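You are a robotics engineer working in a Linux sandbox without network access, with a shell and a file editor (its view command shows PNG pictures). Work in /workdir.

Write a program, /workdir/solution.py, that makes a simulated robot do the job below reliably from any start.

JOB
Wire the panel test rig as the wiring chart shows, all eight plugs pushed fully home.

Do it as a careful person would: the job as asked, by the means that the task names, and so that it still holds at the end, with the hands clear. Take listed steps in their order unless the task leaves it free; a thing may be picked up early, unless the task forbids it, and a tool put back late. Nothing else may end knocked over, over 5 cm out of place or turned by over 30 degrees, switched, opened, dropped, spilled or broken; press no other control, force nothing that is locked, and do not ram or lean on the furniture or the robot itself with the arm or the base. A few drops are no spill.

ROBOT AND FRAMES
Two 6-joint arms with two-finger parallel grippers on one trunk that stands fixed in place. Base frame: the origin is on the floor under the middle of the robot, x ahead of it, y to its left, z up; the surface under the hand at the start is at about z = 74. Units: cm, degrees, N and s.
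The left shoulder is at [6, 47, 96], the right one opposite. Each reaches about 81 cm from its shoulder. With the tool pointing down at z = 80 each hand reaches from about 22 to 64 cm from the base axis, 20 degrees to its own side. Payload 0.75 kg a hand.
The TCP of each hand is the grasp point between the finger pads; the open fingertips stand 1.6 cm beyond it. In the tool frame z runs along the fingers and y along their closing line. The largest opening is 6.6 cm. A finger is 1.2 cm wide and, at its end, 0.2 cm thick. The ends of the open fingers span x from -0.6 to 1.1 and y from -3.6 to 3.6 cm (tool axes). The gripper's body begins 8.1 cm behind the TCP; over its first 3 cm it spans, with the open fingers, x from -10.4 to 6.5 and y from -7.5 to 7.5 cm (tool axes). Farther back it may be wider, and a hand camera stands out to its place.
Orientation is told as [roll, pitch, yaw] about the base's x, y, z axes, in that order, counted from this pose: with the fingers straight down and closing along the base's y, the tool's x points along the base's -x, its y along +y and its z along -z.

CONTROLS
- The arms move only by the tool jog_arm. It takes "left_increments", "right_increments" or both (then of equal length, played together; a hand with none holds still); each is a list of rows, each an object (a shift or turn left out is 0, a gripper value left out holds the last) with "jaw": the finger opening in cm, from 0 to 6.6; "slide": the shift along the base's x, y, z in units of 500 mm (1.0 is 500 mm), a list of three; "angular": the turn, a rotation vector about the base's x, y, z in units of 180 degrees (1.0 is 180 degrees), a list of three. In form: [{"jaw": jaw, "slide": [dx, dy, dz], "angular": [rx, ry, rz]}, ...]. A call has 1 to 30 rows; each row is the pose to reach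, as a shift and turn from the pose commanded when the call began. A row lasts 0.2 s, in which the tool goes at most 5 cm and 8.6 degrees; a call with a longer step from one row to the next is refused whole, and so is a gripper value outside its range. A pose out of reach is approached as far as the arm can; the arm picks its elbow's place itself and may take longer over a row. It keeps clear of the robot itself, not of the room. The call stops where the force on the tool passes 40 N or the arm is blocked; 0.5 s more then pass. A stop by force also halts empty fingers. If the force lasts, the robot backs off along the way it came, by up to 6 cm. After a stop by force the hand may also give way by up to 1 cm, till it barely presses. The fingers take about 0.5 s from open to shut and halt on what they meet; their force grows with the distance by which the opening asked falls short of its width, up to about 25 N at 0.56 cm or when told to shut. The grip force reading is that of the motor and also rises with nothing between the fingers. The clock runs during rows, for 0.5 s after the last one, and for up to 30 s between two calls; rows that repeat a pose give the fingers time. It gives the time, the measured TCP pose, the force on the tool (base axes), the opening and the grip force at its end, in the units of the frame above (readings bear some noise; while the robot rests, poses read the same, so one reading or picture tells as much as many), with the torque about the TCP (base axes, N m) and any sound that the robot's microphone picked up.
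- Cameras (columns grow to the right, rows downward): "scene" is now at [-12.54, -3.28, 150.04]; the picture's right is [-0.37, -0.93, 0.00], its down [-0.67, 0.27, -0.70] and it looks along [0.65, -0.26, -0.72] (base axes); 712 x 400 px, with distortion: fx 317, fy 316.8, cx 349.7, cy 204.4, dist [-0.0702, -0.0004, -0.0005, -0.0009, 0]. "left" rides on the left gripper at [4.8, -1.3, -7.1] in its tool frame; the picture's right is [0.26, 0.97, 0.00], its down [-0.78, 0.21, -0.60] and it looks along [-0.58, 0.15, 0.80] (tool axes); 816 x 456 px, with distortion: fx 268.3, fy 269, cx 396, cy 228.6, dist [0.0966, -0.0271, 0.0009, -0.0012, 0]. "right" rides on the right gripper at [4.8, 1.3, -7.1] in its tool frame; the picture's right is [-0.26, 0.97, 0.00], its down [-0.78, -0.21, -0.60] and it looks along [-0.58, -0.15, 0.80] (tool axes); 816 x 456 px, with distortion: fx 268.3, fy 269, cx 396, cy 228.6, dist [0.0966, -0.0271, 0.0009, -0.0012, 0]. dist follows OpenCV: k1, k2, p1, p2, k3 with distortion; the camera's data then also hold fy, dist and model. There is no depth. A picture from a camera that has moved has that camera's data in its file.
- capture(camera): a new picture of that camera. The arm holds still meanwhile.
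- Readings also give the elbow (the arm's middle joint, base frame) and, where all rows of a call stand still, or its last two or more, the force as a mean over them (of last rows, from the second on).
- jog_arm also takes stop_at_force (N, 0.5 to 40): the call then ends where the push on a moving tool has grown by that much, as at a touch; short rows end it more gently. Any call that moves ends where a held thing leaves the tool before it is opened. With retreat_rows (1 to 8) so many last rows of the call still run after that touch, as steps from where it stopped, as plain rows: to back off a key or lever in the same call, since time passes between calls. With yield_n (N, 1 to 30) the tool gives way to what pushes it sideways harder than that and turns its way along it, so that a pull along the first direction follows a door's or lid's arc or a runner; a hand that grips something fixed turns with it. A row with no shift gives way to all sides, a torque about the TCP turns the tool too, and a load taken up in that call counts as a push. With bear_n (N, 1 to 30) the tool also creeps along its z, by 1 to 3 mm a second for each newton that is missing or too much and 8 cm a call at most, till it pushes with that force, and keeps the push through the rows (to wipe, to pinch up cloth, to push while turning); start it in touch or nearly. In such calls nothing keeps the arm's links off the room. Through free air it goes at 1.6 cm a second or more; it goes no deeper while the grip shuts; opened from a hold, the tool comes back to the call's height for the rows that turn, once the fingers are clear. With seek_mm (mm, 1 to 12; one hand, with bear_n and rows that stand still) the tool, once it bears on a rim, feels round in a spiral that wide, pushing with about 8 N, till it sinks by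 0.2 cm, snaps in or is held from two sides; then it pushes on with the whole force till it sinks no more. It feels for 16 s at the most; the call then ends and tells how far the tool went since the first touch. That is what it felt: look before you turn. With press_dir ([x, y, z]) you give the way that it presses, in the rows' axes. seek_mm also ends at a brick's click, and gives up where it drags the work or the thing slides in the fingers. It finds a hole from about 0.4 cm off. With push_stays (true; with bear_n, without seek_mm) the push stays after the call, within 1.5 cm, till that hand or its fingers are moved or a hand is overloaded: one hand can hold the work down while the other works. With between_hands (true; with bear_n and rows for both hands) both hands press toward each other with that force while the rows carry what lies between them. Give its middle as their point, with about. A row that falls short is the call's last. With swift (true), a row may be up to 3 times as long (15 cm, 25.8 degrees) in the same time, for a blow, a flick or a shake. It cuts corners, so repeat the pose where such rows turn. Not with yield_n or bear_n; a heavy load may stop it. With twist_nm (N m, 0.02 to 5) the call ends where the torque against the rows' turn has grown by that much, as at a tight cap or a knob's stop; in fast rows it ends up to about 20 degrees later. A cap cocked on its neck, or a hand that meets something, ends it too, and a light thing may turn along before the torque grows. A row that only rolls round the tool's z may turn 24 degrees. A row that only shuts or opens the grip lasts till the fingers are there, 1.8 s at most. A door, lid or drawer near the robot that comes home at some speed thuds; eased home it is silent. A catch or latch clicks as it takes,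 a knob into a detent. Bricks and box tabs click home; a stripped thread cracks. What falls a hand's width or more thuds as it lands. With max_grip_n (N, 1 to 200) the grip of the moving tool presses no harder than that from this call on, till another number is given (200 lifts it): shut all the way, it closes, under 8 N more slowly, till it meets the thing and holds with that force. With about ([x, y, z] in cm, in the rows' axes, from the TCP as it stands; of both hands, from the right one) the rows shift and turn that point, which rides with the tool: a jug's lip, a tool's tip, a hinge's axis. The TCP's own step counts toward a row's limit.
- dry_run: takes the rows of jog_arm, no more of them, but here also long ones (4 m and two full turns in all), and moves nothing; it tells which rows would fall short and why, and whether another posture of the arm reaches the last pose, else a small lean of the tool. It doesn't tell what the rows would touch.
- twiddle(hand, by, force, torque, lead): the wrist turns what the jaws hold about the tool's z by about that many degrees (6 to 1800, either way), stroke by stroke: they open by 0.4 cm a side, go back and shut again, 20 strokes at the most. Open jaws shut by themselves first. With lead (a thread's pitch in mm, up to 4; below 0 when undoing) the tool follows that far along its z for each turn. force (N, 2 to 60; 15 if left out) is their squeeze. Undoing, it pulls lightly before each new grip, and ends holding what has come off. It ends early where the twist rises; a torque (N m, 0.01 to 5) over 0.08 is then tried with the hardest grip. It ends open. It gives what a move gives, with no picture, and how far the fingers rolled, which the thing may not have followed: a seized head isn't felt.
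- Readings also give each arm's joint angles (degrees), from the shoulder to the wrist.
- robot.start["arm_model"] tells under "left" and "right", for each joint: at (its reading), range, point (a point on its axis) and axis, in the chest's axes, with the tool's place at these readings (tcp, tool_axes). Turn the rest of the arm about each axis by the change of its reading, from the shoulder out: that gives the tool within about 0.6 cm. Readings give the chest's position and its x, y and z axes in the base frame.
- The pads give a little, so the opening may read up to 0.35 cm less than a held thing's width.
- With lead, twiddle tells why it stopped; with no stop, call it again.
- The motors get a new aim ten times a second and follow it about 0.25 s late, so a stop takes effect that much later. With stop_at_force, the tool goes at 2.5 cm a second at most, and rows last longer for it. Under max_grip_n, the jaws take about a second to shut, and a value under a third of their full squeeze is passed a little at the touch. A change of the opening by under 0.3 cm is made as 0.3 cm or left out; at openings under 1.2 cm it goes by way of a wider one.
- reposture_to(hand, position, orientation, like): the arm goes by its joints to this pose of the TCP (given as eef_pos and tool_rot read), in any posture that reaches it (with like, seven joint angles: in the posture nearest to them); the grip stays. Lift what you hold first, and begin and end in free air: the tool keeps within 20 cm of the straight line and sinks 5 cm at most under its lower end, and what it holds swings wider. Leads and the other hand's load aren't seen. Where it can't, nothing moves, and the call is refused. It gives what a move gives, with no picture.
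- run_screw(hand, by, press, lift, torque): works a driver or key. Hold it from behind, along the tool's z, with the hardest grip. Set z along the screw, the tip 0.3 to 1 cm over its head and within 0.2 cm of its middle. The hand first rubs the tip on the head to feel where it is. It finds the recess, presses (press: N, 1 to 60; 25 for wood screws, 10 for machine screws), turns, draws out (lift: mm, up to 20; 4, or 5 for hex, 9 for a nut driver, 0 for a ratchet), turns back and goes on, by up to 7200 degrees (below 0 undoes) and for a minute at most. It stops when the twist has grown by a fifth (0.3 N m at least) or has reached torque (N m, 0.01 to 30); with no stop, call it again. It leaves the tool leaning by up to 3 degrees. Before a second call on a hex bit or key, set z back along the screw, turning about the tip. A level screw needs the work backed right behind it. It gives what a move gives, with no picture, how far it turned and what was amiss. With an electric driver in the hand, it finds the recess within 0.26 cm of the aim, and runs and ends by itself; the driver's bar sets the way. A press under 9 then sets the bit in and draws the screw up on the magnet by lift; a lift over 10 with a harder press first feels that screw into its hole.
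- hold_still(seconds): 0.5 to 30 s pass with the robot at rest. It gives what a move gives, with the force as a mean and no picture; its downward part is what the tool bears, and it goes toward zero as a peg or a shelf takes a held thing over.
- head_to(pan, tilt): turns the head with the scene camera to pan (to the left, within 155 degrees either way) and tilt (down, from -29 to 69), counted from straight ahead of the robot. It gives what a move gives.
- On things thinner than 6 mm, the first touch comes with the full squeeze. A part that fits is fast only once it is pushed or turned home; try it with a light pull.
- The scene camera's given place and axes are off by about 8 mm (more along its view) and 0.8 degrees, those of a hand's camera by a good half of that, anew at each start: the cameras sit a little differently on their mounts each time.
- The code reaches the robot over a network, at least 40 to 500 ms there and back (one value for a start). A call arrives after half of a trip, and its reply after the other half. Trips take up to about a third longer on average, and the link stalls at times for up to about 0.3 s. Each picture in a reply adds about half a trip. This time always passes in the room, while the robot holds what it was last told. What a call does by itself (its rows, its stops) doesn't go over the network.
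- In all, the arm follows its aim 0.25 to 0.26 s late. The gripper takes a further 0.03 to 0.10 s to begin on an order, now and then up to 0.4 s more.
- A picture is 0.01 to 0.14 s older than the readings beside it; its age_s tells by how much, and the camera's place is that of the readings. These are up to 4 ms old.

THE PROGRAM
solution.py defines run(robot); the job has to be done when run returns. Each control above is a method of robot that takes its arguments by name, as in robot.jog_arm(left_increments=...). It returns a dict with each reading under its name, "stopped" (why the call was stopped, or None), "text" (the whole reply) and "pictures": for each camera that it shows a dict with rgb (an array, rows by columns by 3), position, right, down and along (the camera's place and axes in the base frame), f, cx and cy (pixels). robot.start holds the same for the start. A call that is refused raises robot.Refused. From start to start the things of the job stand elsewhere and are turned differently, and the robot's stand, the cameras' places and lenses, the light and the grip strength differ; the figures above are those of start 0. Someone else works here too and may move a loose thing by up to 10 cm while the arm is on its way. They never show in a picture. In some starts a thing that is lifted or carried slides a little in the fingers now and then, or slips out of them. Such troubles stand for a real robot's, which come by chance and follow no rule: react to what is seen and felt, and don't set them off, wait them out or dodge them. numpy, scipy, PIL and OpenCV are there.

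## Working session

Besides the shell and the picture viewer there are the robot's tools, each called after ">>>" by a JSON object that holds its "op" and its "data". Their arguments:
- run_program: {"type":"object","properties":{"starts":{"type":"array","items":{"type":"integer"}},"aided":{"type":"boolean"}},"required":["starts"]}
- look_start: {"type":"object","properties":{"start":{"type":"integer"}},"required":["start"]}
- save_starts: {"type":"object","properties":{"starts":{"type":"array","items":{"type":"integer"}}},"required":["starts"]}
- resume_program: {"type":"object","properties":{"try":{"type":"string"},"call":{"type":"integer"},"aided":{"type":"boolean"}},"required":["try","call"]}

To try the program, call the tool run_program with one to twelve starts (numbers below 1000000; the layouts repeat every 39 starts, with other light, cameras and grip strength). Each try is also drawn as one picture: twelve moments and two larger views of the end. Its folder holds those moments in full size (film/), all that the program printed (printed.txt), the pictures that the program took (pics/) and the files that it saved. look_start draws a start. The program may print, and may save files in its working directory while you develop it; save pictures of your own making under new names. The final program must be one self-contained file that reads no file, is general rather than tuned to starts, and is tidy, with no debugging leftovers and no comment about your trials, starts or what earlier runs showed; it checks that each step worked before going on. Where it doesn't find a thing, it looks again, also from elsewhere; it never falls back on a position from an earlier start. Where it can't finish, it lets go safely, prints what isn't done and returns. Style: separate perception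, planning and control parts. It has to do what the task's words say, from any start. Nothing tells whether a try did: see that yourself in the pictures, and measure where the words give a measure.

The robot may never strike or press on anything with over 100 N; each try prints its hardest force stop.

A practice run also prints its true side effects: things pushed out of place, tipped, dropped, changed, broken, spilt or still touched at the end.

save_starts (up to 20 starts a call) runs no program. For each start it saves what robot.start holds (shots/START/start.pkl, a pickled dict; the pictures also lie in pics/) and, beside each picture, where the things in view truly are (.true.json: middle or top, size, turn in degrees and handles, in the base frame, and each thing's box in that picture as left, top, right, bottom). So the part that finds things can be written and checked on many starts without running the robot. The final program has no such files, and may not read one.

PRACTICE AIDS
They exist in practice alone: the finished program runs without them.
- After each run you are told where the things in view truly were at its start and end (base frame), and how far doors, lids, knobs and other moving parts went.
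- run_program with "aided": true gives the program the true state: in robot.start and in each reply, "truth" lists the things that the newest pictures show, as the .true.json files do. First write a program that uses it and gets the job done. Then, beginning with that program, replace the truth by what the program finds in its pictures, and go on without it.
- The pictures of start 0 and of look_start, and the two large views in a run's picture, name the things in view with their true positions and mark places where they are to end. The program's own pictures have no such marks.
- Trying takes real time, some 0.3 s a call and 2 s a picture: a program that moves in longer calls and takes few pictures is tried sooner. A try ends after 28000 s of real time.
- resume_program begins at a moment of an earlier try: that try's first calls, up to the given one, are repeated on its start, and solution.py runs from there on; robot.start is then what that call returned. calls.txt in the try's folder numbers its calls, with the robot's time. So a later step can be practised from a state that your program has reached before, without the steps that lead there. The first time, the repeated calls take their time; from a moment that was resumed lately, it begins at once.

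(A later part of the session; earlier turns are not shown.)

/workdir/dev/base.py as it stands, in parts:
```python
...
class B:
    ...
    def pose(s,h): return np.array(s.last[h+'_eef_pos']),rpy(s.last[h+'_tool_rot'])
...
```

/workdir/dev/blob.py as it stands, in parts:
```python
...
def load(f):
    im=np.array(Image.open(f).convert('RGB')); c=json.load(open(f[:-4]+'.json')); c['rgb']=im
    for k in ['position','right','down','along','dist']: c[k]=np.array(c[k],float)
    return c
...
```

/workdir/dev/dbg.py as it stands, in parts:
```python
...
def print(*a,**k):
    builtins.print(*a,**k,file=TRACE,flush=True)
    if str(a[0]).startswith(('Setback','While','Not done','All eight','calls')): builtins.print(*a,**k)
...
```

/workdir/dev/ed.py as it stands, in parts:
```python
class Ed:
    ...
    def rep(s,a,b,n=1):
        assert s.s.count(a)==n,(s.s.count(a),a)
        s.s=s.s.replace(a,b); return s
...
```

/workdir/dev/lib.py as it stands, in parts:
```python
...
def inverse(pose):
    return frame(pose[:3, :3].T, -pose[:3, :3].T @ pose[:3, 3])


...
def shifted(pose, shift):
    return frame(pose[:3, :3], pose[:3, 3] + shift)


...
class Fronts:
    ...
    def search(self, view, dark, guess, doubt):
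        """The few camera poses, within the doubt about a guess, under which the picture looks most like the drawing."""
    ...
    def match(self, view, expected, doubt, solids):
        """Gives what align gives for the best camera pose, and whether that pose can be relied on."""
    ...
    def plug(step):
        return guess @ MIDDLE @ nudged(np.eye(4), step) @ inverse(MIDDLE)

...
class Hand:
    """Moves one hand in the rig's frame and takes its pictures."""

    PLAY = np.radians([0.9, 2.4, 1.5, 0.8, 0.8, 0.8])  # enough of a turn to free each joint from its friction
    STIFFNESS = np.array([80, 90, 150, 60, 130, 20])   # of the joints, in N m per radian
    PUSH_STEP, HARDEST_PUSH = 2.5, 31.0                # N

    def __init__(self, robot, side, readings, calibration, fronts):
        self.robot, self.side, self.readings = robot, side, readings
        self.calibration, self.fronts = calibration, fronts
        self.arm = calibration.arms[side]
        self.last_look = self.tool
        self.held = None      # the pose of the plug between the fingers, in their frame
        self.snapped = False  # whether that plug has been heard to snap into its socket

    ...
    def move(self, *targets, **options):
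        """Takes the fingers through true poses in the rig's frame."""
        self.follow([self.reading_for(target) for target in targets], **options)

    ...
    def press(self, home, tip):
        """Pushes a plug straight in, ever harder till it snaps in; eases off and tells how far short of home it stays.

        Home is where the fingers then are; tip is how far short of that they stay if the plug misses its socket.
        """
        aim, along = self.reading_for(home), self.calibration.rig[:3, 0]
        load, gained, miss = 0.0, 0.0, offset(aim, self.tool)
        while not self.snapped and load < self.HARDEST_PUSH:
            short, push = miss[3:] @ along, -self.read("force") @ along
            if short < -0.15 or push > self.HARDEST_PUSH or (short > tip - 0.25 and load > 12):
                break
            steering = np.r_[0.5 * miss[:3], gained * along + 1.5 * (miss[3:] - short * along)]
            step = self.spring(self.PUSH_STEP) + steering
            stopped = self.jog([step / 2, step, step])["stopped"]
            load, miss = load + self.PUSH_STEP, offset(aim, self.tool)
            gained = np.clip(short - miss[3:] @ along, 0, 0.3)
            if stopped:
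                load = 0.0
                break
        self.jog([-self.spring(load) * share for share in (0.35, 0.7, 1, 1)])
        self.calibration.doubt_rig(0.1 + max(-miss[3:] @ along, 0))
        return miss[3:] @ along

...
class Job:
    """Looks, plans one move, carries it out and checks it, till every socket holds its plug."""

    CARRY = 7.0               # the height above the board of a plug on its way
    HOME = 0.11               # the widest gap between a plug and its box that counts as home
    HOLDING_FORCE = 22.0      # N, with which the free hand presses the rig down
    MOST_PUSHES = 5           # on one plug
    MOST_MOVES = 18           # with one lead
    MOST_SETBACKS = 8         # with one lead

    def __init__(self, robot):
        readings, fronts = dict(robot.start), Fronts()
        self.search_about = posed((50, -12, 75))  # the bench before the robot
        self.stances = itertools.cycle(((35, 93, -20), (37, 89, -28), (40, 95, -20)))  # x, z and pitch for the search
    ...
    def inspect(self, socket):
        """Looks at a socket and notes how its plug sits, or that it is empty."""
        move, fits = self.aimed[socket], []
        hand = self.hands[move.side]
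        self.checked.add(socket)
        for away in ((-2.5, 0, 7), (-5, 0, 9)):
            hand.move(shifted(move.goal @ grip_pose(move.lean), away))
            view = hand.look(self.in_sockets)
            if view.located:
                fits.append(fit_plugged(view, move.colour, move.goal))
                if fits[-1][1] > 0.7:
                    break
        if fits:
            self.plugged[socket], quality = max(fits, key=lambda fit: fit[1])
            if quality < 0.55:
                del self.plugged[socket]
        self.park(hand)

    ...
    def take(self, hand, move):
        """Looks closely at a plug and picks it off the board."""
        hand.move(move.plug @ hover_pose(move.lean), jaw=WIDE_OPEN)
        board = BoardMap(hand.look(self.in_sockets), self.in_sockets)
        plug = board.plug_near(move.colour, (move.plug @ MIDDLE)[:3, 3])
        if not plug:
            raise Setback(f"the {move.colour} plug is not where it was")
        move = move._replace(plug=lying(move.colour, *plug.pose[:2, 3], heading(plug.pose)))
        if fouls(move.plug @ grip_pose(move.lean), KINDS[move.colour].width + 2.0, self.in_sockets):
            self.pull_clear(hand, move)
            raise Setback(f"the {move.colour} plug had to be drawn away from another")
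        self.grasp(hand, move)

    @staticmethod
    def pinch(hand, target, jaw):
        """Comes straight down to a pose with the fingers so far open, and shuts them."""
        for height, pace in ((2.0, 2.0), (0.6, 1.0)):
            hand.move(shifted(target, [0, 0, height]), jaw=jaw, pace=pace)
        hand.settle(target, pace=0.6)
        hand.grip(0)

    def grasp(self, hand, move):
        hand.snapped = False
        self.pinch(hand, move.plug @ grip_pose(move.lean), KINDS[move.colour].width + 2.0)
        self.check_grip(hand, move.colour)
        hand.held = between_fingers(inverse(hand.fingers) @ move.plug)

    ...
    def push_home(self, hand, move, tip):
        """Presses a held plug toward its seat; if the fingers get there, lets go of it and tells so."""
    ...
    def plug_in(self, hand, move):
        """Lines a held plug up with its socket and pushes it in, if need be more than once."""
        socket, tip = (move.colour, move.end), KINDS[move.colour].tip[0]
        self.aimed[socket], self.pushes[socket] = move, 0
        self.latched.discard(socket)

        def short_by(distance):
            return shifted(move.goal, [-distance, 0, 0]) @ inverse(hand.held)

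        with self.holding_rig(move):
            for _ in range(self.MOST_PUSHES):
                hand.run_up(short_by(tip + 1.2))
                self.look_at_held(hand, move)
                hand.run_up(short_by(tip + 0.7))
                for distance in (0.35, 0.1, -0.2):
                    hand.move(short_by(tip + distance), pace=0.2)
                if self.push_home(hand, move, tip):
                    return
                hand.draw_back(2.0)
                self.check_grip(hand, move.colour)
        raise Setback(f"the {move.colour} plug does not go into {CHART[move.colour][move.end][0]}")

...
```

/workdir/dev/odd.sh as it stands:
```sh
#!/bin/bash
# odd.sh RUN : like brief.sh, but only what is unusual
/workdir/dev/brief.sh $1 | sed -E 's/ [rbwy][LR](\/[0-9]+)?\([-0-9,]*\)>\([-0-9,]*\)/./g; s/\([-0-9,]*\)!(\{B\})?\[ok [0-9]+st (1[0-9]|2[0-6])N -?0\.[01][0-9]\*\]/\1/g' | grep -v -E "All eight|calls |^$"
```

```bash
cd /workdir && cat > dev/t43.py <<'E'
import glob,re,os,numpy as np,sys,pickle
np.set_printoptions(suppress=True,precision=2,linewidth=200)
show=int(sys.argv[2]) if len(sys.argv)>2 else 0
for d in sorted(glob.glob('runs/'+sys.argv[1]+'*')):
    L=pickle.load(open(d+'/log.pkl','rb'))
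    for l in open(d+'/trace.txt'):
        if l.startswith('MOVE'):
            g=re.match(r'MOVE (\w+) (\w+) lean (\d+) .* -> \((\S+) (\S+) \S+ \| (\S+) ',l)
            if g: key=(g[1],float(g[5]),g[2])
        elif ' press ' in l and '#' in l:
            t=re.findall(r'(-?\d+\.\d+)/(-?\d+)(\*?)',l); n=int(re.search(r'#(\d+)',l)[1])
            if float(t[0][0])>-.55 or len(t)<3: continue
            p=[float(a) for a in re.search(r'\((\S+) (\S+) (\S+) \| (\S+) (\S+) (\S+)\)',l).groups()]
            pk=max(int(a[1]) for a in t); hard=pk>26 or '*' not in l
            if not hard:
                if show<=0: continue
                show-=1
            s=key[2]; print(d[5:],key,'HARD' if hard else 'easy')
            end=np.array(L[n][2][s+'_eef_pos']); er=np.array(L[n][2][s+'_tool_rot'])
            for i,a in enumerate(t):
                o=L[n-len(t)+1+i][2]; q=np.array(o[s+'_eef_pos'])-end; r=np.array(o[s+'_tool_rot'])-er
                print('    x %s%s dy %.2f dz %.2f pitch %.1f'%(a[0],a[2],p[1]-key[1]+q[1],p[2]-3.2+q[2],p[4]+r[1]),np.array(o[s+'_force']),np.array(o[s+'_moment']))
E
python3 dev/t43.py 033 3
```

```text
033_start142 ('red', 9.0, 'right') easy
    x -0.99 dy 0.09 dz -0.02 pitch 0.3 [-6.6 -3.   4.3] [-0.16 -0.06 -0.14]
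    x -0.97 dy 0.09 dz -0.06 pitch 0.2 [-6.   2.2  4.4] [-0.22  0.06 -0.17]
    x -0.71 dy 0.04 dz -0.01 pitch -0.2 [-4.9  3.9 -2.5] [-0.09  0.25  0.02]
    x -0.63 dy 0.04 dz 0.01 pitch -0.0 [-11.8  -3.2  -6.1] [0.06 0.1  0.07]
    x -0.51 dy 0.04 dz 0.13 pitch 0.1 [-17.2  -5.8  -5.3] [0.09 0.18 0.09]
    x -0.42 dy 0.06 dz 0.14 pitch 0.2 [-21.2  -7.8  -4.2] [0.14 0.27 0.14]
    x -0.01* dy 0.06 dz 0.15 pitch -0.3 [-21.8  -5.4  -5.8] [0.08 0.27 0.05]
    x -0.03 dy 0.00 dz 0.16 pitch -0.9 [2.  5.  4.7] [-0.07  0.01  0.  ]
033_start142 ('white', -7.2, 'right') easy
    x -0.80 dy 0.02 dz -0.02 pitch 0.2 [-8.3 -2.9  1.3] [-0.15  0.1   0.  ]
    x -0.70 dy 0.03 dz -0.02 pitch 0.0 [-11.9  -2.6  -0.3] [0.07 0.19 0.03]
    x -0.57 dy 0.02 dz -0.02 pitch 0.0 [-11.5  -1.   -3.2] [ 0.    0.38 -0.04]
    x -0.54 dy 0.02 dz -0.02 pitch 0.2 [-17.4  -4.6  -4.6] [0.08 0.18 0.06]
    x -0.50 dy 0.05 dz 0.00 pitch 0.4 [-18.9  -4.3  -6.3] [0.07 0.22 0.01]
    x -0.01* dy 0.02 dz 0.17 pitch -0.6 [-18.3  -2.8  -7.8] [0.13 0.25 0.12]
    x -0.01 dy -0.01 dz 0.19 pitch -0.5 [-0.4 -0.4  0.9] [-0.06  0.04 -0.06]
033_start142 ('blue', -18.0, 'right') HARD
    x -0.79 dy 0.03 dz -0.01 pitch 0.2 [-7.2 -0.6 -2.1] [ 0.07 -0.01  0.01]
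    x -0.72 dy -0.02 dz 0.01 pitch 0.3 [-9.3 -0.6 -2.1] [-0.01  0.32  0.01]
    x -0.69 dy 0.01 dz 0.01 pitch 0.2 [-11.   -1.6  -3.6] [0.09 0.31 0.02]
    x -0.67 dy 0.02 dz 0.00 pitch 0.2 [-16.2  -0.8  -4.2] [-0.04  0.46 -0.12]
    x -0.44 dy 0.05 dz 0.10 pitch -0.0 [-17.8  -2.5  -5.3] [ 0.06  0.31 -0.1 ]
    x -0.30 dy 0.06 dz 0.12 pitch -0.2 [-26.9  -1.7  -0.7] [0.07 0.19 0.  ]
    x -0.08 dy 0.04 dz 0.14 pitch -0.1 [-31.7  -4.    1.5] [ 0.04  0.02 -0.02]
    x -0.08 dy 0.01 dz 0.13 pitch -0.2 [-8.  -1.1 10.3] [-0.06  0.11 -0.1 ]
033_start142 ('blue', -1.8, 'right') easy
    x -0.77 dy 0.06 dz 0.03 pitch 0.3 [-7.9 -3.2  0.9] [0.05 0.03 0.06]
    x -0.65 dy 0.00 dz 0.04 pitch 0.1 [-8.5 -1.8 -0.7] [-0.13  0.25 -0.11]
    x -0.52 dy -0.01 dz 0.02 pitch 0.0 [-11.   -1.3  -0.5] [-0.07  0.3  -0.03]
    x -0.38 dy 0.02 dz 0.03 pitch 0.0 [-19.   -5.5   2.2] [0.13 0.08 0.08]
    x 0.02* dy 0.00 dz -0.00 pitch -0.2 [-15.5  -3.8  -3.1] [ 0.01  0.33 -0.06]
    x 0.03 dy -0.03 dz 0.01 pitch -0.1 [-3.2 -2.   4.3] [ 0.06 -0.12 -0.03]
033_start145 ('blue', -18.0, 'right') HARD
    x -0.72 dy 0.08 dz 0.06 pitch 0.2 [-9.5 -3.2  0.9] [ 0.02 -0.04 -0.06]
    x -0.65 dy 0.03 dz 0.05 pitch 0.1 [-9.9 -1.5 -0.1] [-0.06  0.22  0.04]
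    x -0.63 dy 0.05 dz 0.04 pitch 0.1 [-10.8  -0.9  -2.4] [-0.14  0.3   0.06]
    x -0.51 dy 0.05 dz 0.08 pitch -0.1 [-11.1   0.3  -4.8] [-0.11  0.48  0.  ]
    x -0.41 dy 0.08 dz 0.11 pitch -0.2 [-15.6  -0.3  -4.4] [-0.26  0.48 -0.03]
    x -0.34 dy 0.12 dz 0.16 pitch 0.2 [-23.5  -3.6  -3.5] [-0.03  0.22  0.06]
    x -0.30 dy 0.10 dz 0.17 pitch 0.1 [-22.7  -0.4  -3.1] [-0.18  0.6  -0.01]
    x -0.08 dy 0.09 dz 0.18 pitch -0.2 [-24.8  -0.7  -4.2] [-0.28  0.61  0.03]
    x 0.47 dy 0.05 dz 0.22 pitch -0.8 [-25.   -0.2  -6.1] [-0.27  0.46 -0.07]
    x 0.48 dy -0.06 dz 0.19 pitch -1.2 [-1.9  1.3  8.5] [-0.03 -0.13 -0.09]
033_start145 ('yellow', 3.8, 'right') HARD
    x -1.21 dy 0.03 dz 0.11 pitch -0.1 [-5.6 -2.  -0.3] [-0.03  0.13  0.05]
    x -1.15 dy 0.05 dz 0.11 pitch -0.1 [-8.8 -2.7 -0.8] [-0.1   0.18  0.04]
    x -1.05 dy 0.10 dz 0.09 pitch -0.2 [-7.8  0.3 -2.7] [-0.13  0.32  0.12]
    x -0.98 dy 0.12 dz 0.09 pitch -0.2 [-9.8  1.3 -1.7] [-0.16  0.29  0.03]
    x -0.62 dy 0.06 dz 0.18 pitch -0.6 [-15.4  -4.   -5. ] [0.06 0.15 0.15]
    x -0.47 dy 0.12 dz 0.21 pitch -0.1 [-23.   -7.4  -0.3] [0.03 0.09 0.11]
    x -0.40 dy 0.14 dz 0.16 pitch -0.2 [-23.7  -5.    0.6] [-0.19  0.34  0.05]
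    x 0.04* dy 0.14 dz 0.13 pitch -0.3 [-27.8  -5.7  -1. ] [0.02 0.05 0.26]
    x 0.04 dy -0.02 dz 0.07 pitch -1.0 [6.  8.3 5.8] [ 0.01 -0.14  0.06]
033_start147 ('red', 9.0, 'right') HARD
    x -0.86 dy 0.05 dz -0.01 pitch -0.1 [-6.5 -0.8  0.8] [-0.08  0.16  0.03]
    x -0.81 dy 0.05 dz -0.01 pitch -0.1 [-9.6 -2.5 -1. ] [-0.07  0.25  0.01]
    x -0.79 dy 0.06 dz -0.02 pitch -0.0 [-12.6  -2.6  -2.1] [-0.02  0.14  0.04]
    x -0.75 dy 0.08 dz -0.00 pitch 0.2 [-17.2  -5.9  -3.1] [0.06 0.07 0.1 ]
    x -0.70 dy 0.08 dz 0.01 pitch 0.1 [-18.1  -5.2  -4.9] [0.04 0.27 0.18]
    x -0.56 dy 0.06 dz 0.03 pitch -0.0 [-20.3  -5.1  -6.3] [0.03 0.28 0.15]
    x -0.40 dy 0.05 dz 0.08 pitch -0.0 [-24.8  -5.8  -6.6] [0.06 0.19 0.12]
    x 0.02* dy 0.01 dz 0.21 pitch -0.0 [-27.9  -6.3  -5.9] [0.15 0.3  0.16]
    x 0.00 dy -0.04 dz 0.20 pitch -0.4 [1.2 2.7 2.4] [ 0.1  -0.11 -0.09]
033_start149 ('blue', -18.0, 'right') HARD
    x -0.73 dy 0.05 dz 0.00 pitch 0.1 [-8.7 -0.6  0.9] [-0.1   0.13 -0.03]
    x -0.67 dy 0.02 dz 0.01 pitch 0.3 [-10.2  -0.7  -0.9] [0.01 0.19 0.02]
    x -0.62 dy 0.01 dz 0.00 pitch 0.2 [-11.6  -0.9  -2.6] [-0.19  0.37  0.  ]
    x -0.48 dy 0.01 dz 0.01 pitch -0.1 [-14.9  -2.9  -2.5] [0.07 0.27 0.02]
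    x -0.37 dy 0.01 dz 0.08 pitch 0.1 [-17.5  -0.4  -3.6] [ 0.02  0.46 -0.05]
    x -0.05 dy 0.02 dz 0.15 pitch -0.2 [-21.2  -3.3  -4.2] [-0.02  0.31 -0.05]
    x 0.13* dy 0.00 dz 0.14 pitch -0.3 [-29.5  -5.8   3.8] [-0.08  0.29 -0.07]
    x 0.15 dy 0.01 dz 0.00 pitch -0.3 [-8.4 -3.3  9.2] [-0.09 -0.16 -0.08]
033_start149 ('red', 27.5, 'left') HARD
    x -0.82 dy 0.00 dz 0.00 pitch 0.1 [-7.9  4.2  0.1] [-0.06  0.08  0.03]
    x -0.73 dy -0.01 dz 0.01 pitch -0.1 [-7.4  0.3 -1.6] [0.02 0.33 0.01]
    x -0.68 dy -0.01 dz 0.02 pitch 0.1 [-13.6   4.3  -2.5] [-0.09  0.13 -0.05]
    x -0.70 dy -0.02 dz 0.02 pitch 0.2 [-16.1   4.9  -3.7] [-0.03  0.17  0.01]
    x -0.47 dy -0.02 dz 0.07 pitch -0.0 [-14.5   3.1  -4.3] [0.06 0.47 0.05]
    x -0.37 dy -0.06 dz 0.14 pitch 0.3 [-21.4   6.1  -4.1] [0.06 0.28 0.04]
    x -0.33 dy -0.08 dz 0.15 pitch 0.3 [-24.7   6.4  -3.4] [-0.02  0.52  0.12]
    x 0.55 dy -0.01 dz 0.27 pitch -0.9 [-21.7   3.4  -7. ] [ 0.1   0.4  -0.01]
    x 0.54 dy 0.05 dz 0.25 pitch -1.4 [ 1.2 -1.6  5.8] [ 0.11 -0.1   0.08]
```

```bash
cd /workdir && cat > dev/t44.py <<'E'
import glob,re,os,numpy as np,sys,pickle
np.set_printoptions(suppress=True,precision=2,linewidth=200)
rows=[]
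for d in sorted(glob.glob('runs/02[1-9]_*')+glob.glob('runs/0[3-9]*')):
    if not os.path.exists(d+'/log.pkl') or '024_start82' in d or d[5:8]<sys.argv[1]: continue
    L=pickle.load(open(d+'/log.pkl','rb'))
    f=d+'/trace.txt' if os.path.exists(d+'/trace.txt') else d+'/printed.txt'
    for l in open(f):
        if l.startswith('MOVE'):
            g=re.match(r'MOVE (\w+) (\w+) lean (\d+) .* -> \((\S+) (\S+) \S+ \| (\S+) ',l)
            if g: key=(g[1],float(g[5]),g[2])
        elif ' press ' in l and '#' in l:
            t=re.findall(r'(-?\d+\.\d+)/(-?\d+)(\*?)',l); n=int(re.search(r'#(\d+)',l)[1])
            if float(t[0][0])>-.55 or len(t)<3: continue
            p=[float(a) for a in re.search(r'\((\S+) (\S+) (\S+) \| (\S+) (\S+) (\S+)\)',l).groups()]
            pk=max(int(a[1]) for a in t); hard=pk>26 or '*' not in l
            s=key[2]; end=np.array(L[n][2][s+'_eef_pos'])
            P=np.array([np.array(L[n-len(t)+1+i][2][s+'_eef_pos'])-end+[0,p[1]-key[1],p[2]-3.2] for i in range(len(t))]); X=np.array([float(a[0]) for a in t])
            if X.max()<-.5: continue
            i=np.argmax(X>-.62); sg=1 if s=='right' else -1
            rows.append((['red','yellow','blue','white'].index(key[0]),pk,hard,P[0,1]*sg,P[0,2],P[i,1]*sg,P[i,2]))
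A=np.array(rows,float); print(len(A),'hard %.3f'%A[:,2].mean(),'peak by colour',[A[A[:,0]==c,1].mean().round(1) for c in range(4)],[A[A[:,0]==c,2].mean().round(2) for c in range(4)])
for c in range(4): A[A[:,0]==c,1]-=A[A[:,0]==c,1].mean()
for j,nm in ((3,'dy0'),(4,'dz0'),(5,'dy in'),(6,'dz in')):
    o=A[A[:,j].argsort()]
    print(nm,' | '.join('%.2f: %+.1f %.2f'%(b[:,j].mean(),b[:,1].mean(),b[:,2].mean()) for b in np.array_split(o,6)))
E
python3 dev/t44.py 000
```

```text
379 hard 0.098 peak by colour [np.float64(21.4), np.float64(22.2), np.float64(22.4), np.float64(20.5)] [np.float64(0.08), np.float64(0.11), np.float64(0.16), np.float64(0.04)]
dy0 -0.04: -0.5 0.06 | -0.00: -0.4 0.06 | 0.02: +0.4 0.11 | 0.03: +0.4 0.13 | 0.05: -0.3 0.10 | 0.09: +0.3 0.13
dz0 -0.02: +2.1 0.27 | 0.01: +0.2 0.11 | 0.02: -0.6 0.06 | 0.03: +0.5 0.08 | 0.05: -1.2 0.02 | 0.07: -1.0 0.05
dy in -0.04: -0.7 0.06 | -0.01: +0.3 0.13 | 0.01: +0.0 0.10 | 0.02: -0.3 0.08 | 0.04: +0.2 0.11 | 0.08: +0.5 0.11
dz in -0.01: -0.2 0.06 | 0.01: -0.1 0.06 | 0.02: -0.0 0.10 | 0.04: -0.3 0.08 | 0.06: -0.9 0.02 | 0.10: +1.4 0.27
```

```bash
cd /workdir/dev && python3 - <<'E'
from ed import Ed
with Ed('src/50_hand.py') as e:
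    e.rep('''    PUSH_STEP, HARDEST_PUSH = 2.5, 31.0                # N
''','''    PUSH_STEP, SEATING_PUSH, HARDEST_PUSH = 2.5, 15.0, 31.0  # N
''')
    e.rep('''0.8, 0.8, 0.8])  # enough of a turn''','''0.8, 0.8, 0.8])        # enough of a turn''')
    e.rep('''130, 20])   # of the joints''','''130, 20])         # of the joints''')
    e.rep('''        while not self.snapped and load < self.HARDEST_PUSH:
''','''        while load < (limit := self.SEATING_PUSH if self.snapped else self.HARDEST_PUSH):
''')
    e.rep("push > self.HARDEST_PUSH or","push > limit or")
with Ed('src/55_job.py') as e:
    e.rep('''                if fits[-1][1] > 0.7:
                    break
        if fits:
            self.plugged[socket], quality = max(fits, key=lambda fit: fit[1])
            if quality < 0.55:
                del self.plugged[socket]
''','''                if fits[-1][1] > 0.7 and -fits[-1][0][0, 3] < self.HOME:
                    break
        plugs = [pose for pose, quality in fits if quality > 0.55]
        if plugs:
            self.plugged[socket] = max(plugs, key=lambda pose: pose[0, 3])
        elif fits:
            self.plugged.pop(socket, None)
''')
    e.rep('''        hand.snapped = False
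        self.pinch(hand, move.plug''','''        self.pinch(hand, move.plug''')
    e.rep('''        self.latched.discard(socket)
''','''        self.latched.discard(socket)
        hand.snapped = False
''')
    e.rep('''            self.grasp(hand, move)
            self.push_home(''','''            self.grasp(hand, move)
            hand.snapped = (move.colour, move.end) in self.latched and -move.plug[0, 3] < self.PLAY
            self.push_home(''')
    e.rep('''    HOLDING_FORCE''','''    PLAY = 0.2                # how far back a plug can stand and still be latched
    HOLDING_FORCE''',1) if False else None
    e.rep('''    HOLDING_FORCE = 22.0''','''    PLAY = 0.2                # how far back a plug can stand and still be latched
    HOLDING_FORCE = 22.0''')
    e.rep('''            return shifted(move.goal, [-distance, 0, 0]) @ inverse(hand.held)
''','''            return shifted(move.goal, [-distance, 0, self.SAG]) @ inverse(hand.held)
''')
    e.rep('''    HOME = 0.11 ''','''    SAG = 0.03                # how much too high a plug is aimed, as the arm trails below its aim
    HOME = 0.11 ''')
E
cd /workdir && dev/build.sh dev/dbg.py && awk 'length>120{print FILENAME": "FNR}' dev/lib.py; sed -n '/def push_home/,/def push_again/p' dev/lib.py
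```

```text
    def push_home(self, hand, move, tip):
        """Presses a held plug toward its seat; if the fingers get there, lets go of it and tells so."""
        short, socket = hand.press(move.goal @ inverse(hand.held), tip), (move.colour, move.end)
        self.rig_slides |= short < -0.25 or (short < -0.1 and not hand.snapped)
        if not (hand.snapped or short < 0.3 or socket in self.plugged):
            return False
        self.plugged[socket] = shifted(move.goal, [0 if hand.snapped else -0.4, 0, 0])
        self.pushes[socket] += 1
        if hand.snapped:
            self.latched.add(socket)
        self.let_go(hand, KINDS[move.colour].width + 1.5)
        return True

    def plug_in(self, hand, move):
        """Lines a held plug up with its socket and pushes it in, if need be more than once."""
        socket, tip = (move.colour, move.end), KINDS[move.colour].tip[0]
        self.aimed[socket], self.pushes[socket] = move, 0
        self.latched.discard(socket)
        hand.snapped = False

        def short_by(distance):
            return shifted(move.goal, [-distance, 0, self.SAG]) @ inverse(hand.held)

        with self.holding_rig(move):
            for _ in range(self.MOST_PUSHES):
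                hand.run_up(short_by(tip + 1.2))
                self.look_at_held(hand, move)
                hand.run_up(short_by(tip + 0.7))
                for distance in (0.35, 0.1, -0.2):
                    hand.move(short_by(tip + distance), pace=0.2)
                if self.push_home(hand, move, tip):
                    return
                hand.draw_back(2.0)
                self.check_grip(hand, move.colour)
        raise Setback(f"the {move.colour} plug does not go into {CHART[move.colour][move.end][0]}")

    def carry_out(self, move):
        """Takes a loose plug to its goal; after a setback it is put back where it lay."""
        hand = self.hands[move.side]
        self.take(hand, move)
        try:
            if move.end is None:
                self.lay_down(hand, move.colour, move.goal)
            else:
                self.carry(hand, move.colour, shifted(move.goal, [-KINDS[move.colour].tip[0] - 3, 0, 0]))
                self.plug_in(hand, move)
        except Setback:
            if abs(hand.gap - KINDS[move.colour].width) < 0.3 and (move.colour, move.end) not in self.plugged:
                hand.draw_back(2.0)
                self.lay_down(hand, move.colour, move.plug)
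            raise

    def push_again(self, move):
```

>>> {"op": "run_program", "data": {"starts": [152,153,154,155,156,157,158,159], "aided": true}}

```text
start 152: the program ran to its end; ended at 660 s after 384 calls; force stops 0; side effects: none; picture: runs/034_start152/film.png
truly, at the start (base frame, cm): blue signal lead middle [28.7, 14.5, 75.3]; blue plug middle [38.8, 19.0, 75.6], turned -90.0 degrees; blue plug middle [38.8, 10.0, 75.6], turned -90.0 degrees; red power lead middle [28.7, -3.5, 75.3]; red plug middle [38.9, 1.0, 75.6], turned -90.0 degrees; red plug middle [38.9, -8.0, 75.6], turned -90.0 degrees; white lamp lead middle [28.7, -21.5, 75.3]; white plug middle [38.8, -17.0, 75.6], turned -90.0 degrees; white plug middle [38.8, -26.0, 75.6], turned -90.0 degrees; yellow keypad lead middle [28.7, -39.5, 75.3]; yellow plug middle [39.1, -35.0, 75.6], turned -90.0 degrees; yellow plug middle [39.1, -44.0, 75.6], turned -90.0 degrees; panel test rig middle [37.8, -12.5, 78.3], turned -90.0 degrees; wiring chart middle [66.8, -7.4, 87.3], turned -86.0 degrees
truly, at the end (base frame, cm): blue signal lead middle [36.1, -22.6, 76.5]; blue plug middle [45.9, -14.2, 78.2], turned -91.0 degrees; blue plug middle [45.7, -30.4, 78.2], turned -91.0 degrees; red power lead middle [36.7, 6.0, 76.4]; red plug middle [46.3, 15.1, 78.2], turned -90.0 degrees; red plug middle [46.1, -3.4, 78.2], turned -91.0 degrees; white lamp lead middle [36.1, -28.1, 76.6]; white plug middle [45.9, -19.6, 78.2], turned -91.0 degrees; white plug middle [45.6, -37.4, 78.2], turned -91.0 degrees; yellow keypad lead middle [36.2, -1.6, 76.7]; yellow plug middle [46.4, 5.1, 78.2], turned -90.0 degrees; yellow plug middle [46.3, -8.6, 78.2], turned -91.0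 degrees; panel test rig middle [38.4, -12.3, 78.3], turned -91.0 degrees
All eight plugs are home.
calls 384 MB 176 pics 79 cpu 42 time 659.7

start 153: the program ran to its end; ended at 1115 s after 556 calls; force stops 0; side effects: none; picture: runs/034_start153/film.png
truly, at the start (base frame, cm): blue signal lead middle [39.6, 4.8, 75.3]; blue plug middle [49.9, 9.0, 75.6], turned -92.0 degrees; blue plug middle [49.6, 0.0, 75.6], turned -92.0 degrees; red power lead middle [39.0, -13.3, 75.3]; red plug middle [49.4, -9.0, 75.6], turned -92.0 degrees; red plug middle [49.1, -18.0, 75.6], turned -92.0 degrees; white lamp lead middle [38.5, -31.2, 75.3]; white plug middle [48.8, -27.0, 75.6], turned -92.0 degrees; white plug middle [48.6, -36.0, 75.6], turned -92.0 degrees; yellow keypad lead middle [38.0, -49.2, 75.3]; yellow plug middle [48.5, -45.0, 75.6], turned -92.0 degrees; yellow plug middle [48.3, -54.0, 75.6], turned -92.0 degrees; panel test rig middle [47.9, -22.5, 78.3], turned -92.0 degrees
truly, at the end (base frame, cm): blue signal lead middle [45.6, -33.5, 76.5]; blue plug middle [55.4, -24.5, 78.2], turned -92.0 degrees; blue plug middle [55.0, -40.7, 78.2], turned -92.0 degrees; red power lead middle [46.5, -4.3, 76.4]; red plug middle [56.3, 4.8, 78.2], turned -92.0 degrees; red plug middle [55.8, -13.7, 78.2], turned -92.0 degrees; white lamp lead middle [45.4, -38.1, 76.7]; white plug middle [55.3, -29.9, 78.2], turned -92.0 degrees; white plug middle [54.8, -47.7, 78.3], turned -91.0 degrees; yellow keypad lead middle [45.9, -11.8, 76.6]; yellow plug middle [56.2, -5.2, 78.2], turned -92.0 degrees; yellow plug middle [55.9, -18.9, 78.2], turned -92.0 degrees; panel test rig middle [48.0, -22.5, 78.3], turned -92.0 degrees
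Setback: the socket for the red plug is not to be made out.
Setback: the socket for the red plug is not to be made out.
Setback: the socket for the red plug is not to be made out.
Setback: the socket for the red plug is not to be made out.
Setback: stopped in row 6 (right hand): the held thing left the tool; the commanded pose is now the measured one.
All eight plugs are home.
calls 556 MB 182 pics 130 cpu 58 time 1115.2

start 154: the program ran to its end; ended at 738 s after 398 calls; force stops 0; side effects: none; picture: runs/034_start154/film.png
truly, at the start (base frame, cm): blue signal lead middle [33.7, 19.5, 75.3]; blue plug middle [43.8, 24.0, 75.6], turned -90.0 degrees; blue plug middle [43.8, 15.0, 75.6], turned -90.0 degrees; red power lead middle [33.7, 1.5, 75.3]; red plug middle [43.9, 6.0, 75.6], turned -90.0 degrees; red plug middle [43.9, -3.0, 75.6], turned -90.0 degrees; white lamp lead middle [33.7, -16.5, 75.3]; white plug middle [43.8, -12.0, 75.6], turned -90.0 degrees; white plug middle [43.8, -21.0, 75.6], turned -90.0 degrees; yellow keypad lead middle [33.7, -34.5, 75.3]; yellow plug middle [44.1, -30.0, 75.6], turned -90.0 degrees; yellow plug middle [44.1, -39.0, 75.6], turned -90.0 degrees; panel test rig middle [42.8, -7.5, 78.3], turned -90.0 degrees
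truly, at the end (base frame, cm): blue signal lead middle [40.7, -17.8, 76.5]; blue plug middle [50.5, -9.4, 78.2], turned -90.0 degrees; blue plug middle [50.4, -25.5, 78.2], turned -91.0 degrees; red power lead middle [40.9, 11.0, 76.4]; red plug middle [50.5, 19.9, 78.2], turned -89.0 degrees; red plug middle [50.5, 1.5, 78.2], turned -91.0 degrees; white lamp lead middle [40.8, -23.5, 76.8]; white plug middle [50.5, -14.7, 78.2], turned -90.0 degrees; white plug middle [50.4, -32.6, 78.3], turned -89.0 degrees; yellow keypad lead middle [40.5, 3.3, 77.1]; yellow plug middle [50.7, 10.0, 78.2], turned -90.0 degrees; yellow plug middle [50.7, -3.7, 78.2], turned -90.0 degrees; panel test rig middle [42.9, -7.5, 78.3], turned -90.0 degrees
All eight plugs are home.
calls 398 MB 183 pics 82 cpu 46 time 737.5

start 155: the program ran to its end; ended at 579 s after 358 calls; force stops 0; side effects: none; picture: runs/034_start155/film.png
truly, at the start (base frame, cm): blue signal lead middle [38.7, 4.5, 75.3]; blue plug middle [48.8, 9.0, 75.6], turned -90.0 degrees; blue plug middle [48.8, 0.0, 75.6], turned -90.0 degrees; red power lead middle [38.7, -13.5, 75.3]; red plug middle [48.9, -9.0, 75.6], turned -90.0 degrees; red plug middle [48.9, -18.0, 75.6], turned -90.0 degrees; white lamp lead middle [38.7, -31.5, 75.3]; white plug middle [48.8, -27.0, 75.6], turned -90.0 degrees; white plug middle [48.8, -36.0, 75.6], turned -90.0 degrees; yellow keypad lead middle [38.7, -49.5, 75.3]; yellow plug middle [49.1, -45.0, 75.6], turned -90.0 degrees; yellow plug middle [49.1, -54.0, 75.6], turned -90.0 degrees; panel test rig middle [47.8, -22.5, 78.3], turned -90.0 degrees
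truly, at the end (base frame, cm): blue signal lead middle [46.1, -32.8, 76.5]; blue plug middle [55.8, -24.4, 78.2], turned -89.0 degrees; blue plug middle [55.9, -40.6, 78.2], turned -90.0 degrees; red power lead middle [46.1, -4.3, 76.5]; red plug middle [55.5, 4.9, 78.2], turned -89.0 degrees; red plug middle [55.7, -13.5, 78.2], turned -90.0 degrees; white lamp lead middle [46.3, -38.5, 76.8]; white plug middle [55.8, -29.8, 78.2], turned -89.0 degrees; white plug middle [55.9, -47.6, 78.3], turned -90.0 degrees; yellow keypad lead middle [45.7, -11.9, 76.6]; yellow plug middle [55.8, -5.1, 78.2], turned -89.0 degrees; yellow plug middle [56.0, -18.8, 78.2], turned -90.0 degrees; panel test rig middle [48.2, -22.6, 78.3], turned -89.0 degrees
All eight plugs are home.
calls 358 MB 176 pics 75 cpu 38 time 579.1

start 156: the program ran to its end; ended at 741 s after 379 calls; force stops 0; side effects: none; picture: runs/034_start156/film.png
truly, at the start (base frame, cm): blue signal lead middle [40.0, 5.8, 75.3]; blue plug middle [50.2, 10.2, 75.6], turned -90.0 degrees; blue plug middle [50.2, 1.2, 75.6], turned -90.0 degrees; red power lead middle [40.0, -12.3, 75.3]; red plug middle [50.2, -7.8, 75.6], turned -90.0 degrees; red plug middle [50.2, -16.8, 75.6], turned -90.0 degrees; white lamp lead middle [40.0, -30.2, 75.3]; white plug middle [50.1, -25.8, 75.6], turned -90.0 degrees; white plug middle [50.1, -34.8, 75.6], turned -90.0 degrees; yellow keypad lead middle [39.9, -48.2, 75.3]; yellow plug middle [50.4, -43.8, 75.6], turned -90.0 degrees; yellow plug middle [50.4, -52.8, 75.6], turned -90.0 degrees; panel test rig middle [49.1, -21.3, 78.3], turned -90.0 degrees; wiring chart middle [78.2, -24.2, 87.3], turned -88.0 degrees
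truly, at the end (base frame, cm): blue signal lead middle [47.0, -31.8, 76.5]; blue plug middle [56.7, -23.1, 78.2], turned -90.0 degrees; blue plug middle [56.7, -39.3, 78.2], turned -90.0 degrees; red power lead middle [47.2, -3.1, 76.4]; red plug middle [56.7, 6.2, 78.2], turned -90.0 degrees; red plug middle [56.7, -12.3, 78.2], turned -90.0 degrees; white lamp lead middle [47.0, -37.0, 76.6]; white plug middle [56.7, -28.5, 78.2], turned -90.0 degrees; white plug middle [56.7, -46.3, 78.2], turned -90.0 degrees; yellow keypad lead middle [46.8, -10.6, 76.7]; yellow plug middle [56.9, -3.8, 78.2], turned -90.0 degrees; yellow plug middle [56.9, -17.5, 78.2], turned -90.0 degrees; panel test rig middle [49.1, -21.3, 78.3], turned -90.0 degrees
All eight plugs are home.
calls 379 MB 176 pics 83 cpu 46 time 741.1

start 157: the program ran to its end; ended at 579 s after 368 calls; force stops 0; side effects: none; picture: runs/034_start157/film.png
truly, at the start (base frame, cm): blue signal lead middle [34.5, 20.3, 75.3]; blue plug middle [44.8, 24.5, 75.6], turned -92.0 degrees; blue plug middle [44.5, 15.5, 75.6], turned -92.0 degrees; red power lead middle [33.9, 2.3, 75.3]; red plug middle [44.2, 6.5, 75.6], turned -92.0 degrees; red plug middle [43.9, -2.5, 75.6], turned -92.0 degrees; white lamp lead middle [33.3, -15.6, 75.3]; white plug middle [43.6, -11.5, 75.6], turned -92.0 degrees; white plug middle [43.3, -20.5, 75.6], turned -92.0 degrees; yellow keypad lead middle [32.7, -33.6, 75.3]; yellow plug middle [43.2, -29.5, 75.6], turned -92.0 degrees; yellow plug middle [42.9, -38.5, 75.6], turned -92.0 degrees; panel test rig middle [42.7, -7.0, 78.3], turned -92.0 degrees; wiring chart middle [74.1, -2.8, 87.3], turned -84.0 degrees
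truly, at the end (base frame, cm): blue signal lead middle [40.1, -17.7, 76.5]; blue plug middle [50.1, -9.2, 78.2], turned -87.0 degrees; blue plug middle [49.7, -25.3, 78.2], turned -92.0 degrees; red power lead middle [41.4, 11.3, 76.4]; red plug middle [51.2, 20.2, 78.2], turned -91.0 degrees; red plug middle [50.6, 1.8, 78.2], turned -92.0 degrees; white lamp lead middle [40.1, -22.9, 76.8]; white plug middle [50.0, -14.5, 78.2], turned -91.0 degrees; white plug middle [49.4, -32.2, 78.3], turned -92.0 degrees; yellow keypad lead middle [40.8, 3.7, 76.5]; yellow plug middle [51.2, 10.2, 78.2], turned -92.0 degrees; yellow plug middle [50.6, -3.5, 78.2], turned -92.0 degrees; panel test rig middle [42.8, -7.0, 78.3], turned -92.0 degrees
All eight plugs are home.
calls 368 MB 182 pics 77 cpu 46 time 578.7

start 158: the program ran to its end; ended at 657 s after 342 calls; force stops 0; side effects: none; picture: runs/034_start158/film.png
truly, at the start (base frame, cm): blue signal lead middle [28.7, 24.5, 75.3]; blue plug middle [38.8, 29.0, 75.6], turned -90.0 degrees; blue plug middle [38.8, 20.0, 75.6], turned -90.0 degrees; red power lead middle [28.7, 6.5, 75.3]; red plug middle [38.9, 11.0, 75.6], turned -90.0 degrees; red plug middle [38.9, 2.0, 75.6], turned -90.0 degrees; white lamp lead middle [28.7, -11.5, 75.3]; white plug middle [38.8, -7.0, 75.6], turned -90.0 degrees; white plug middle [38.8, -16.0, 75.6], turned -90.0 degrees; yellow keypad lead middle [28.7, -29.5, 75.3]; yellow plug middle [39.1, -25.0, 75.6], turned -90.0 degrees; yellow plug middle [39.1, -34.0, 75.6], turned -90.0 degrees; panel test rig middle [37.8, -2.5, 78.3], turned -90.0 degrees; wiring chart middle [67.6, 2.0, 87.3], turned -86.0 degrees
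truly, at the end (base frame, cm): blue signal lead middle [35.7, -12.7, 76.5]; blue plug middle [45.4, -4.3, 78.2], turned -90.0 degrees; blue plug middle [45.4, -20.5, 78.2], turned -90.0 degrees; red power lead middle [35.9, 15.8, 76.4]; red plug middle [45.4, 25.0, 78.2], turned -89.0 degrees; red plug middle [45.4, 6.5, 78.2], turned -91.0 degrees; white lamp lead middle [35.8, -18.4, 76.7]; white plug middle [45.4, -9.7, 78.2], turned -90.0 degrees; white plug middle [45.4, -27.5, 78.2], turned -90.0 degrees; yellow keypad lead middle [35.5, 8.1, 76.5]; yellow plug middle [45.6, 15.0, 78.2], turned -90.0 degrees; yellow plug middle [45.7, 1.3, 78.2], turned -90.0 degrees; panel test rig middle [37.9, -2.5, 78.3], turned -90.0 degrees
All eight plugs are home.
calls 342 MB 175 pics 74 cpu 45 time 657.1

start 159: the program ran to its end; ended at 664 s after 420 calls; force stops 0; side effects: none; picture: runs/034_start159/film.png
truly, at the start (base frame, cm): blue signal lead middle [38.7, 4.5, 75.3]; blue plug middle [48.8, 9.0, 75.6], turned -90.0 degrees; blue plug middle [48.8, 0.0, 75.6], turned -90.0 degrees; red power lead middle [38.7, -13.5, 75.3]; red plug middle [48.9, -9.0, 75.6], turned -90.0 degrees; red plug middle [48.9, -18.0, 75.6], turned -90.0 degrees; white lamp lead middle [38.7, -31.5, 75.3]; white plug middle [48.8, -27.0, 75.6], turned -90.0 degrees; white plug middle [48.8, -36.0, 75.6], turned -90.0 degrees; yellow keypad lead middle [38.7, -49.5, 75.3]; yellow plug middle [49.1, -45.0, 75.6], turned -90.0 degrees; yellow plug middle [49.1, -54.0, 75.6], turned -90.0 degrees; panel test rig middle [47.8, -22.5, 78.3], turned -90.0 degrees
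truly, at the end (base frame, cm): blue signal lead middle [45.7, -32.9, 76.5]; blue plug middle [55.4, -24.3, 78.2], turned -90.0 degrees; blue plug middle [55.4, -40.5, 78.2], turned -90.0 degrees; red power lead middle [45.9, -4.2, 76.5]; red plug middle [55.5, 5.0, 78.2], turned -88.0 degrees; red plug middle [55.5, -13.5, 78.2], turned -90.0 degrees; white lamp lead middle [45.8, -38.4, 76.7]; white plug middle [55.4, -29.7, 78.2], turned -90.0 degrees; white plug middle [55.4, -47.5, 78.3], turned -90.0 degrees; yellow keypad lead middle [45.5, -11.9, 76.6]; yellow plug middle [55.7, -5.0, 78.2], turned -90.0 degrees; yellow plug middle [55.7, -18.7, 78.2], turned -90.0 degrees; panel test rig middle [47.9, -22.5, 78.3], turned -90.0 degrees
All eight plugs are home.
calls 420 MB 175 pics 79 cpu 42 time 664.2
```

```bash
cd /workdir && dev/odd.sh 034 | sed -E 's/<pic[0-9]+ like[^>]*>//g' | cut -c1-500; python3 dev/t44.py 034; grep -B9 -A1 "not to be made out" runs/034_start153/trace.txt | cut -c1-170 | grep -v survey | head -40
```

```text
== 034_start152
 rR wR.... bR bR rL(-6,14,0)![ok 8st 20N 0.70]<insp -0.26 q1.00><insp -0.26 q1.00>{B}[ok 6st 12N 0.07*]... yR{B} yR wR{B}
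== 034_start153
 rR wR.... bR bR rR/30(-6,13,-7)!
  Setback: the socket for the red plug is not to be made out.
<insp 0.01 q0.00><insp 0.01 q0.01> rR/30(-7,13,-10)!
  Setback: the socket for the red plug is not to be made out.
<insp -0.02 q0.00><insp 0.01 q0.03> rR/30(-7,13,-12)!
  Setback: the socket for the red plug is not to be made out.
<insp -0.02 q0.00><insp 0.09 q0.06> rR/30(-7,13,-13)!
  Setback: the socket for the red plug is not to be made out.
<insp -0.02 q0.00><insp 0.03 q0.03>.. rL... yR yR wR(-6,-14,0)!
     #482 ['stopped in row 6 (right hand): the held thing left the tool; the commanded pose is now the measured one']
  Setback: stopped in row 6 (right hand): the held thing left the tool; the commanded pose is now the measured one.
 wR
== 034_start154
 rR(-6,5,-0)!<held -5deg -0.01 0.08>[ok 7st 20N 0.02*] wR.... bR bR rL.... yL yR(-9,0,-35)![ok 9st 28N -0.13*]<insp -0.13 q1.00><insp -0.14 q0.99>{B}[ok 6st 5N 0.05] wR(-6,-14,4)!{B}<held -8deg 0.17 0.02>[ok 8st 34N 0.10*]
== 034_start155
 rR wR.... bR bR rR/30... yR yR wR(-6,-14,1)![MISS 5st 14N -0.65][ok 8st 22N 0.60*]
== 034_start156
 rR(-6,4,0)![ok 6st 28N 0.05*] wR..... bR bR.. rL... yR yR wR
== 034_start157
 rR wR<insp -0.13 q0.96>.... bR(-12,10,19)![MISS 5st 10N -1.02][ok 8st 22N -0.05*] bR rL... yR yL wR
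== 034_start158
 rL(-6,4,-2)!<held -6deg -0.00 -0.00>[ok 7st 27N 0.06*] wR.... bR bR rL... yR yL wR
== 034_start159
 rR wR.... bR(-5,-3,-9)![ok 7st 32N 0.06*] bR(-5,2,36)![MISS 5st 6N -0.91]<held -8deg -0.11 0.42>[MISS 5st 10N -0.97]<held 10deg 0.04 -0.52>[ok 6st 23N 0.05*] rR/30... yR(-15,-19,-42)![MISS 7st 31N -0.39][MISS 8st 34N -0.31][MISS 9st 35N -0.32][ok 9st 31N 0.07*] yR(-14,11,40)![ok 7st 28N 0.06*] wR
67 hard 0.164 peak by colour [np.float64(22.4), np.float64(24.5), np.float64(22.0), np.float64(21.9)] [np.float64(0.19), np.float64(0.32), np.float64(0.06), np.float64(0.06)]
dy0 -0.03: +0.4 0.17 | -0.00: +0.3 0.36 | 0.01: +0.9 0.18 | 0.03: -1.1 0.18 | 0.06: +0.1 0.09 | 0.08: -0.7 0.00
dz0 0.01: +1.6 0.33 | 0.03: +1.0 0.36 | 0.04: +0.2 0.09 | 0.05: -1.4 0.09 | 0.07: -1.3 0.00 | 0.10: -0.2 0.09
dy in -0.04: +1.5 0.17 | -0.01: -1.5 0.00 | 0.02: +1.7 0.36 | 0.04: -0.7 0.09 | 0.05: +0.1 0.27 | 0.09: -1.2 0.09
dz in -0.00: +1.4 0.33 | 0.03: -0.2 0.18 | 0.04: -3.0 0.00 | 0.05: +0.3 0.09 | 0.06: -1.7 0.00 | 0.09: +3.0 0.36
   inspect blue (0.03 -1.81 3.20 | -0.0 0.1 0.1) q1.00 TRUE (-1.38 -1.74 3.20|0 90) (-1.22 -17.94 3.20|0 90)
   #174 pic39 l like 0.937 ink 0.7 [ 0.01 -0.03 -0.03  0.05  0.02  0.01] 
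   #175 pic40 r like 0.917 ink 7.4 [-0.09 -0.02  0.   -0.01 -0.02  0.02] 
MOVE red right lean 30 (-6.50 13.41 0.65 | -0.0 0.1 -7.4) -> (0.00 27.50 3.20 | 30.0 0.0 0.0) end 0
   #177 pic41 r like 0.977 ink 6.3 [ 0.02  0.01 -0.05  0.    0.    0.01] 
   hover (-6.41 13.41 0.64 | -0.5 0.2 -7.0) q1.00 TRUE (-7.83 13.65 0.60|-6 90) (-1.46 9.07 3.20|1 91)
   #181 took gap 1.2 held [ 0.   -0.07  0.   -0.11  0.   -0.2 ]
   #184 pic42 r like 0.000 ink 0.0 [0. 0. 0. 0. 0. 0.] NOT LOCATED
Setback: the socket for the red plug is not to be made out.
   #196 pic43 r like 0.974 ink 11.6 [-0.03  0.03 -0.06  0.01  0.04  0.02] 
--
   inspect red (0.01 27.50 3.20 | 30.1 0.0 0.0) q0.01 TRUE (-8.12 13.54 0.60|-9 90) (-1.46 9.07 3.20|0 91)
   #212 pic49 l like 0.845 ink 0.7 [ 0.   -0.02  0.    0.01  0.    0.01] 
   #213 pic50 r like 0.902 ink 6.9 [ 0.03  0.04 -0.01 -0.02  0.01  0.02] 
MOVE red right lean 30 (-6.71 13.28 0.65 | -0.0 0.1 -10.3) -> (0.00 27.50 3.20 | 30.0 0.0 0.0) end 0
   #215 pic51 r like 0.972 ink 6.8 [ 0.03  0.02  0.07 -0.    0.   -0.06] 
   hover (-6.65 13.29 0.65 | -0.5 0.1 -10.0) q1.00 TRUE (-8.12 13.54 0.60|-9 90) (-1.46 9.07 3.20|0 91)
   #219 took gap 1.17 held [ 0.    0.05  0.   -0.08  0.    0.01]
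   #222 pic52 r like 0.000 ink 0.0 [0. 0. 0. 0. 0. 0.] NOT LOCATED
Setback: the socket for the red plug is not to be made out.
   #234 pic53 r like 0.974 ink 11.6 [ 0.14 -0.06  0.05  0.04 -0.03  0.04] 
--
   inspect red (0.01 27.50 3.20 | 30.2 0.0 0.0) q0.03 TRUE (-8.31 13.33 0.60|-11 90) (-1.46 9.07 3.20|0 91)
   #250 pic59 l like 0.827 ink 0.7 [ 0.   -0.02  0.    0.01 -0.    0.01] 
   #251 pic60 r like 0.896 ink 6.5 [ 0.08  0.02  0.01 -0.    0.01  0.01] 
MOVE red right lean 30 (-6.96 13.03 0.65 | -0.0 0.1 -12.2) -> (0.00 27.50 3.20 | 30.0 0.0 0.0) end 0
   #253 pic61 r like 0.968 ink 7.6 [-0.01  0.03 -0.04  0.01 -0.03 -0.04] 
   hover (-6.93 13.03 0.65 | -0.5 0.1 -12.0) q1.00 TRUE (-8.31 13.33 0.60|-11 90) (-1.46 9.07 3.20|0 91)
   #257 took gap 1.17 held [ 0.    0.02  0.   -0.05  0.    0.05]
   #260 pic62 r like 0.000 ink 0.0 [0. 0. 0. 0. 0. 0.] NOT LOCATED
Setback: the socket for the red plug is not to be made out.
   #272 pic63 r like 0.975 ink 11.8 [-0.02  0.06  0.01  0.01 -0.    0.05] 
--
   inspect red (0.09 27.50 3.20 | 30.3 0.0 -0.0) q0.06 TRUE (-8.61 13.22 0.60|-13 90) (-1.46 9.07 3.20|0 91)
   #288 pic69 l like 0.825 ink 0.7 [ 0.   -0.01  0.01  0.01  0.    0.01] 
   #289 pic70 r like 0.884 ink 6.3 [ 0.1   0.02  0.09 -0.    0.01  0.  ] 
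MOVE red right lean 30 (-7.22 12.85 0.65 | -0.0 0.1 -13.4) -> (0.00 27.50 3.20 | 30.0 0.0 0.0) end 0
   #291 pic71 r like 0.965 ink 7.9 [ 0.08  0.04 -0.08  0.01 -0.01 -0.04] 
   hover (-7.18 12.84 0.64 | -0.5 0.2 -13.4) q1.00 TRUE (-8.61 13.22 0.60|-13 90) (-1.46 9.07 3.20|0 91)
   #295 took gap 1.17 held [ 0.    0.17  0.   -0.19  0.    0.03]
```

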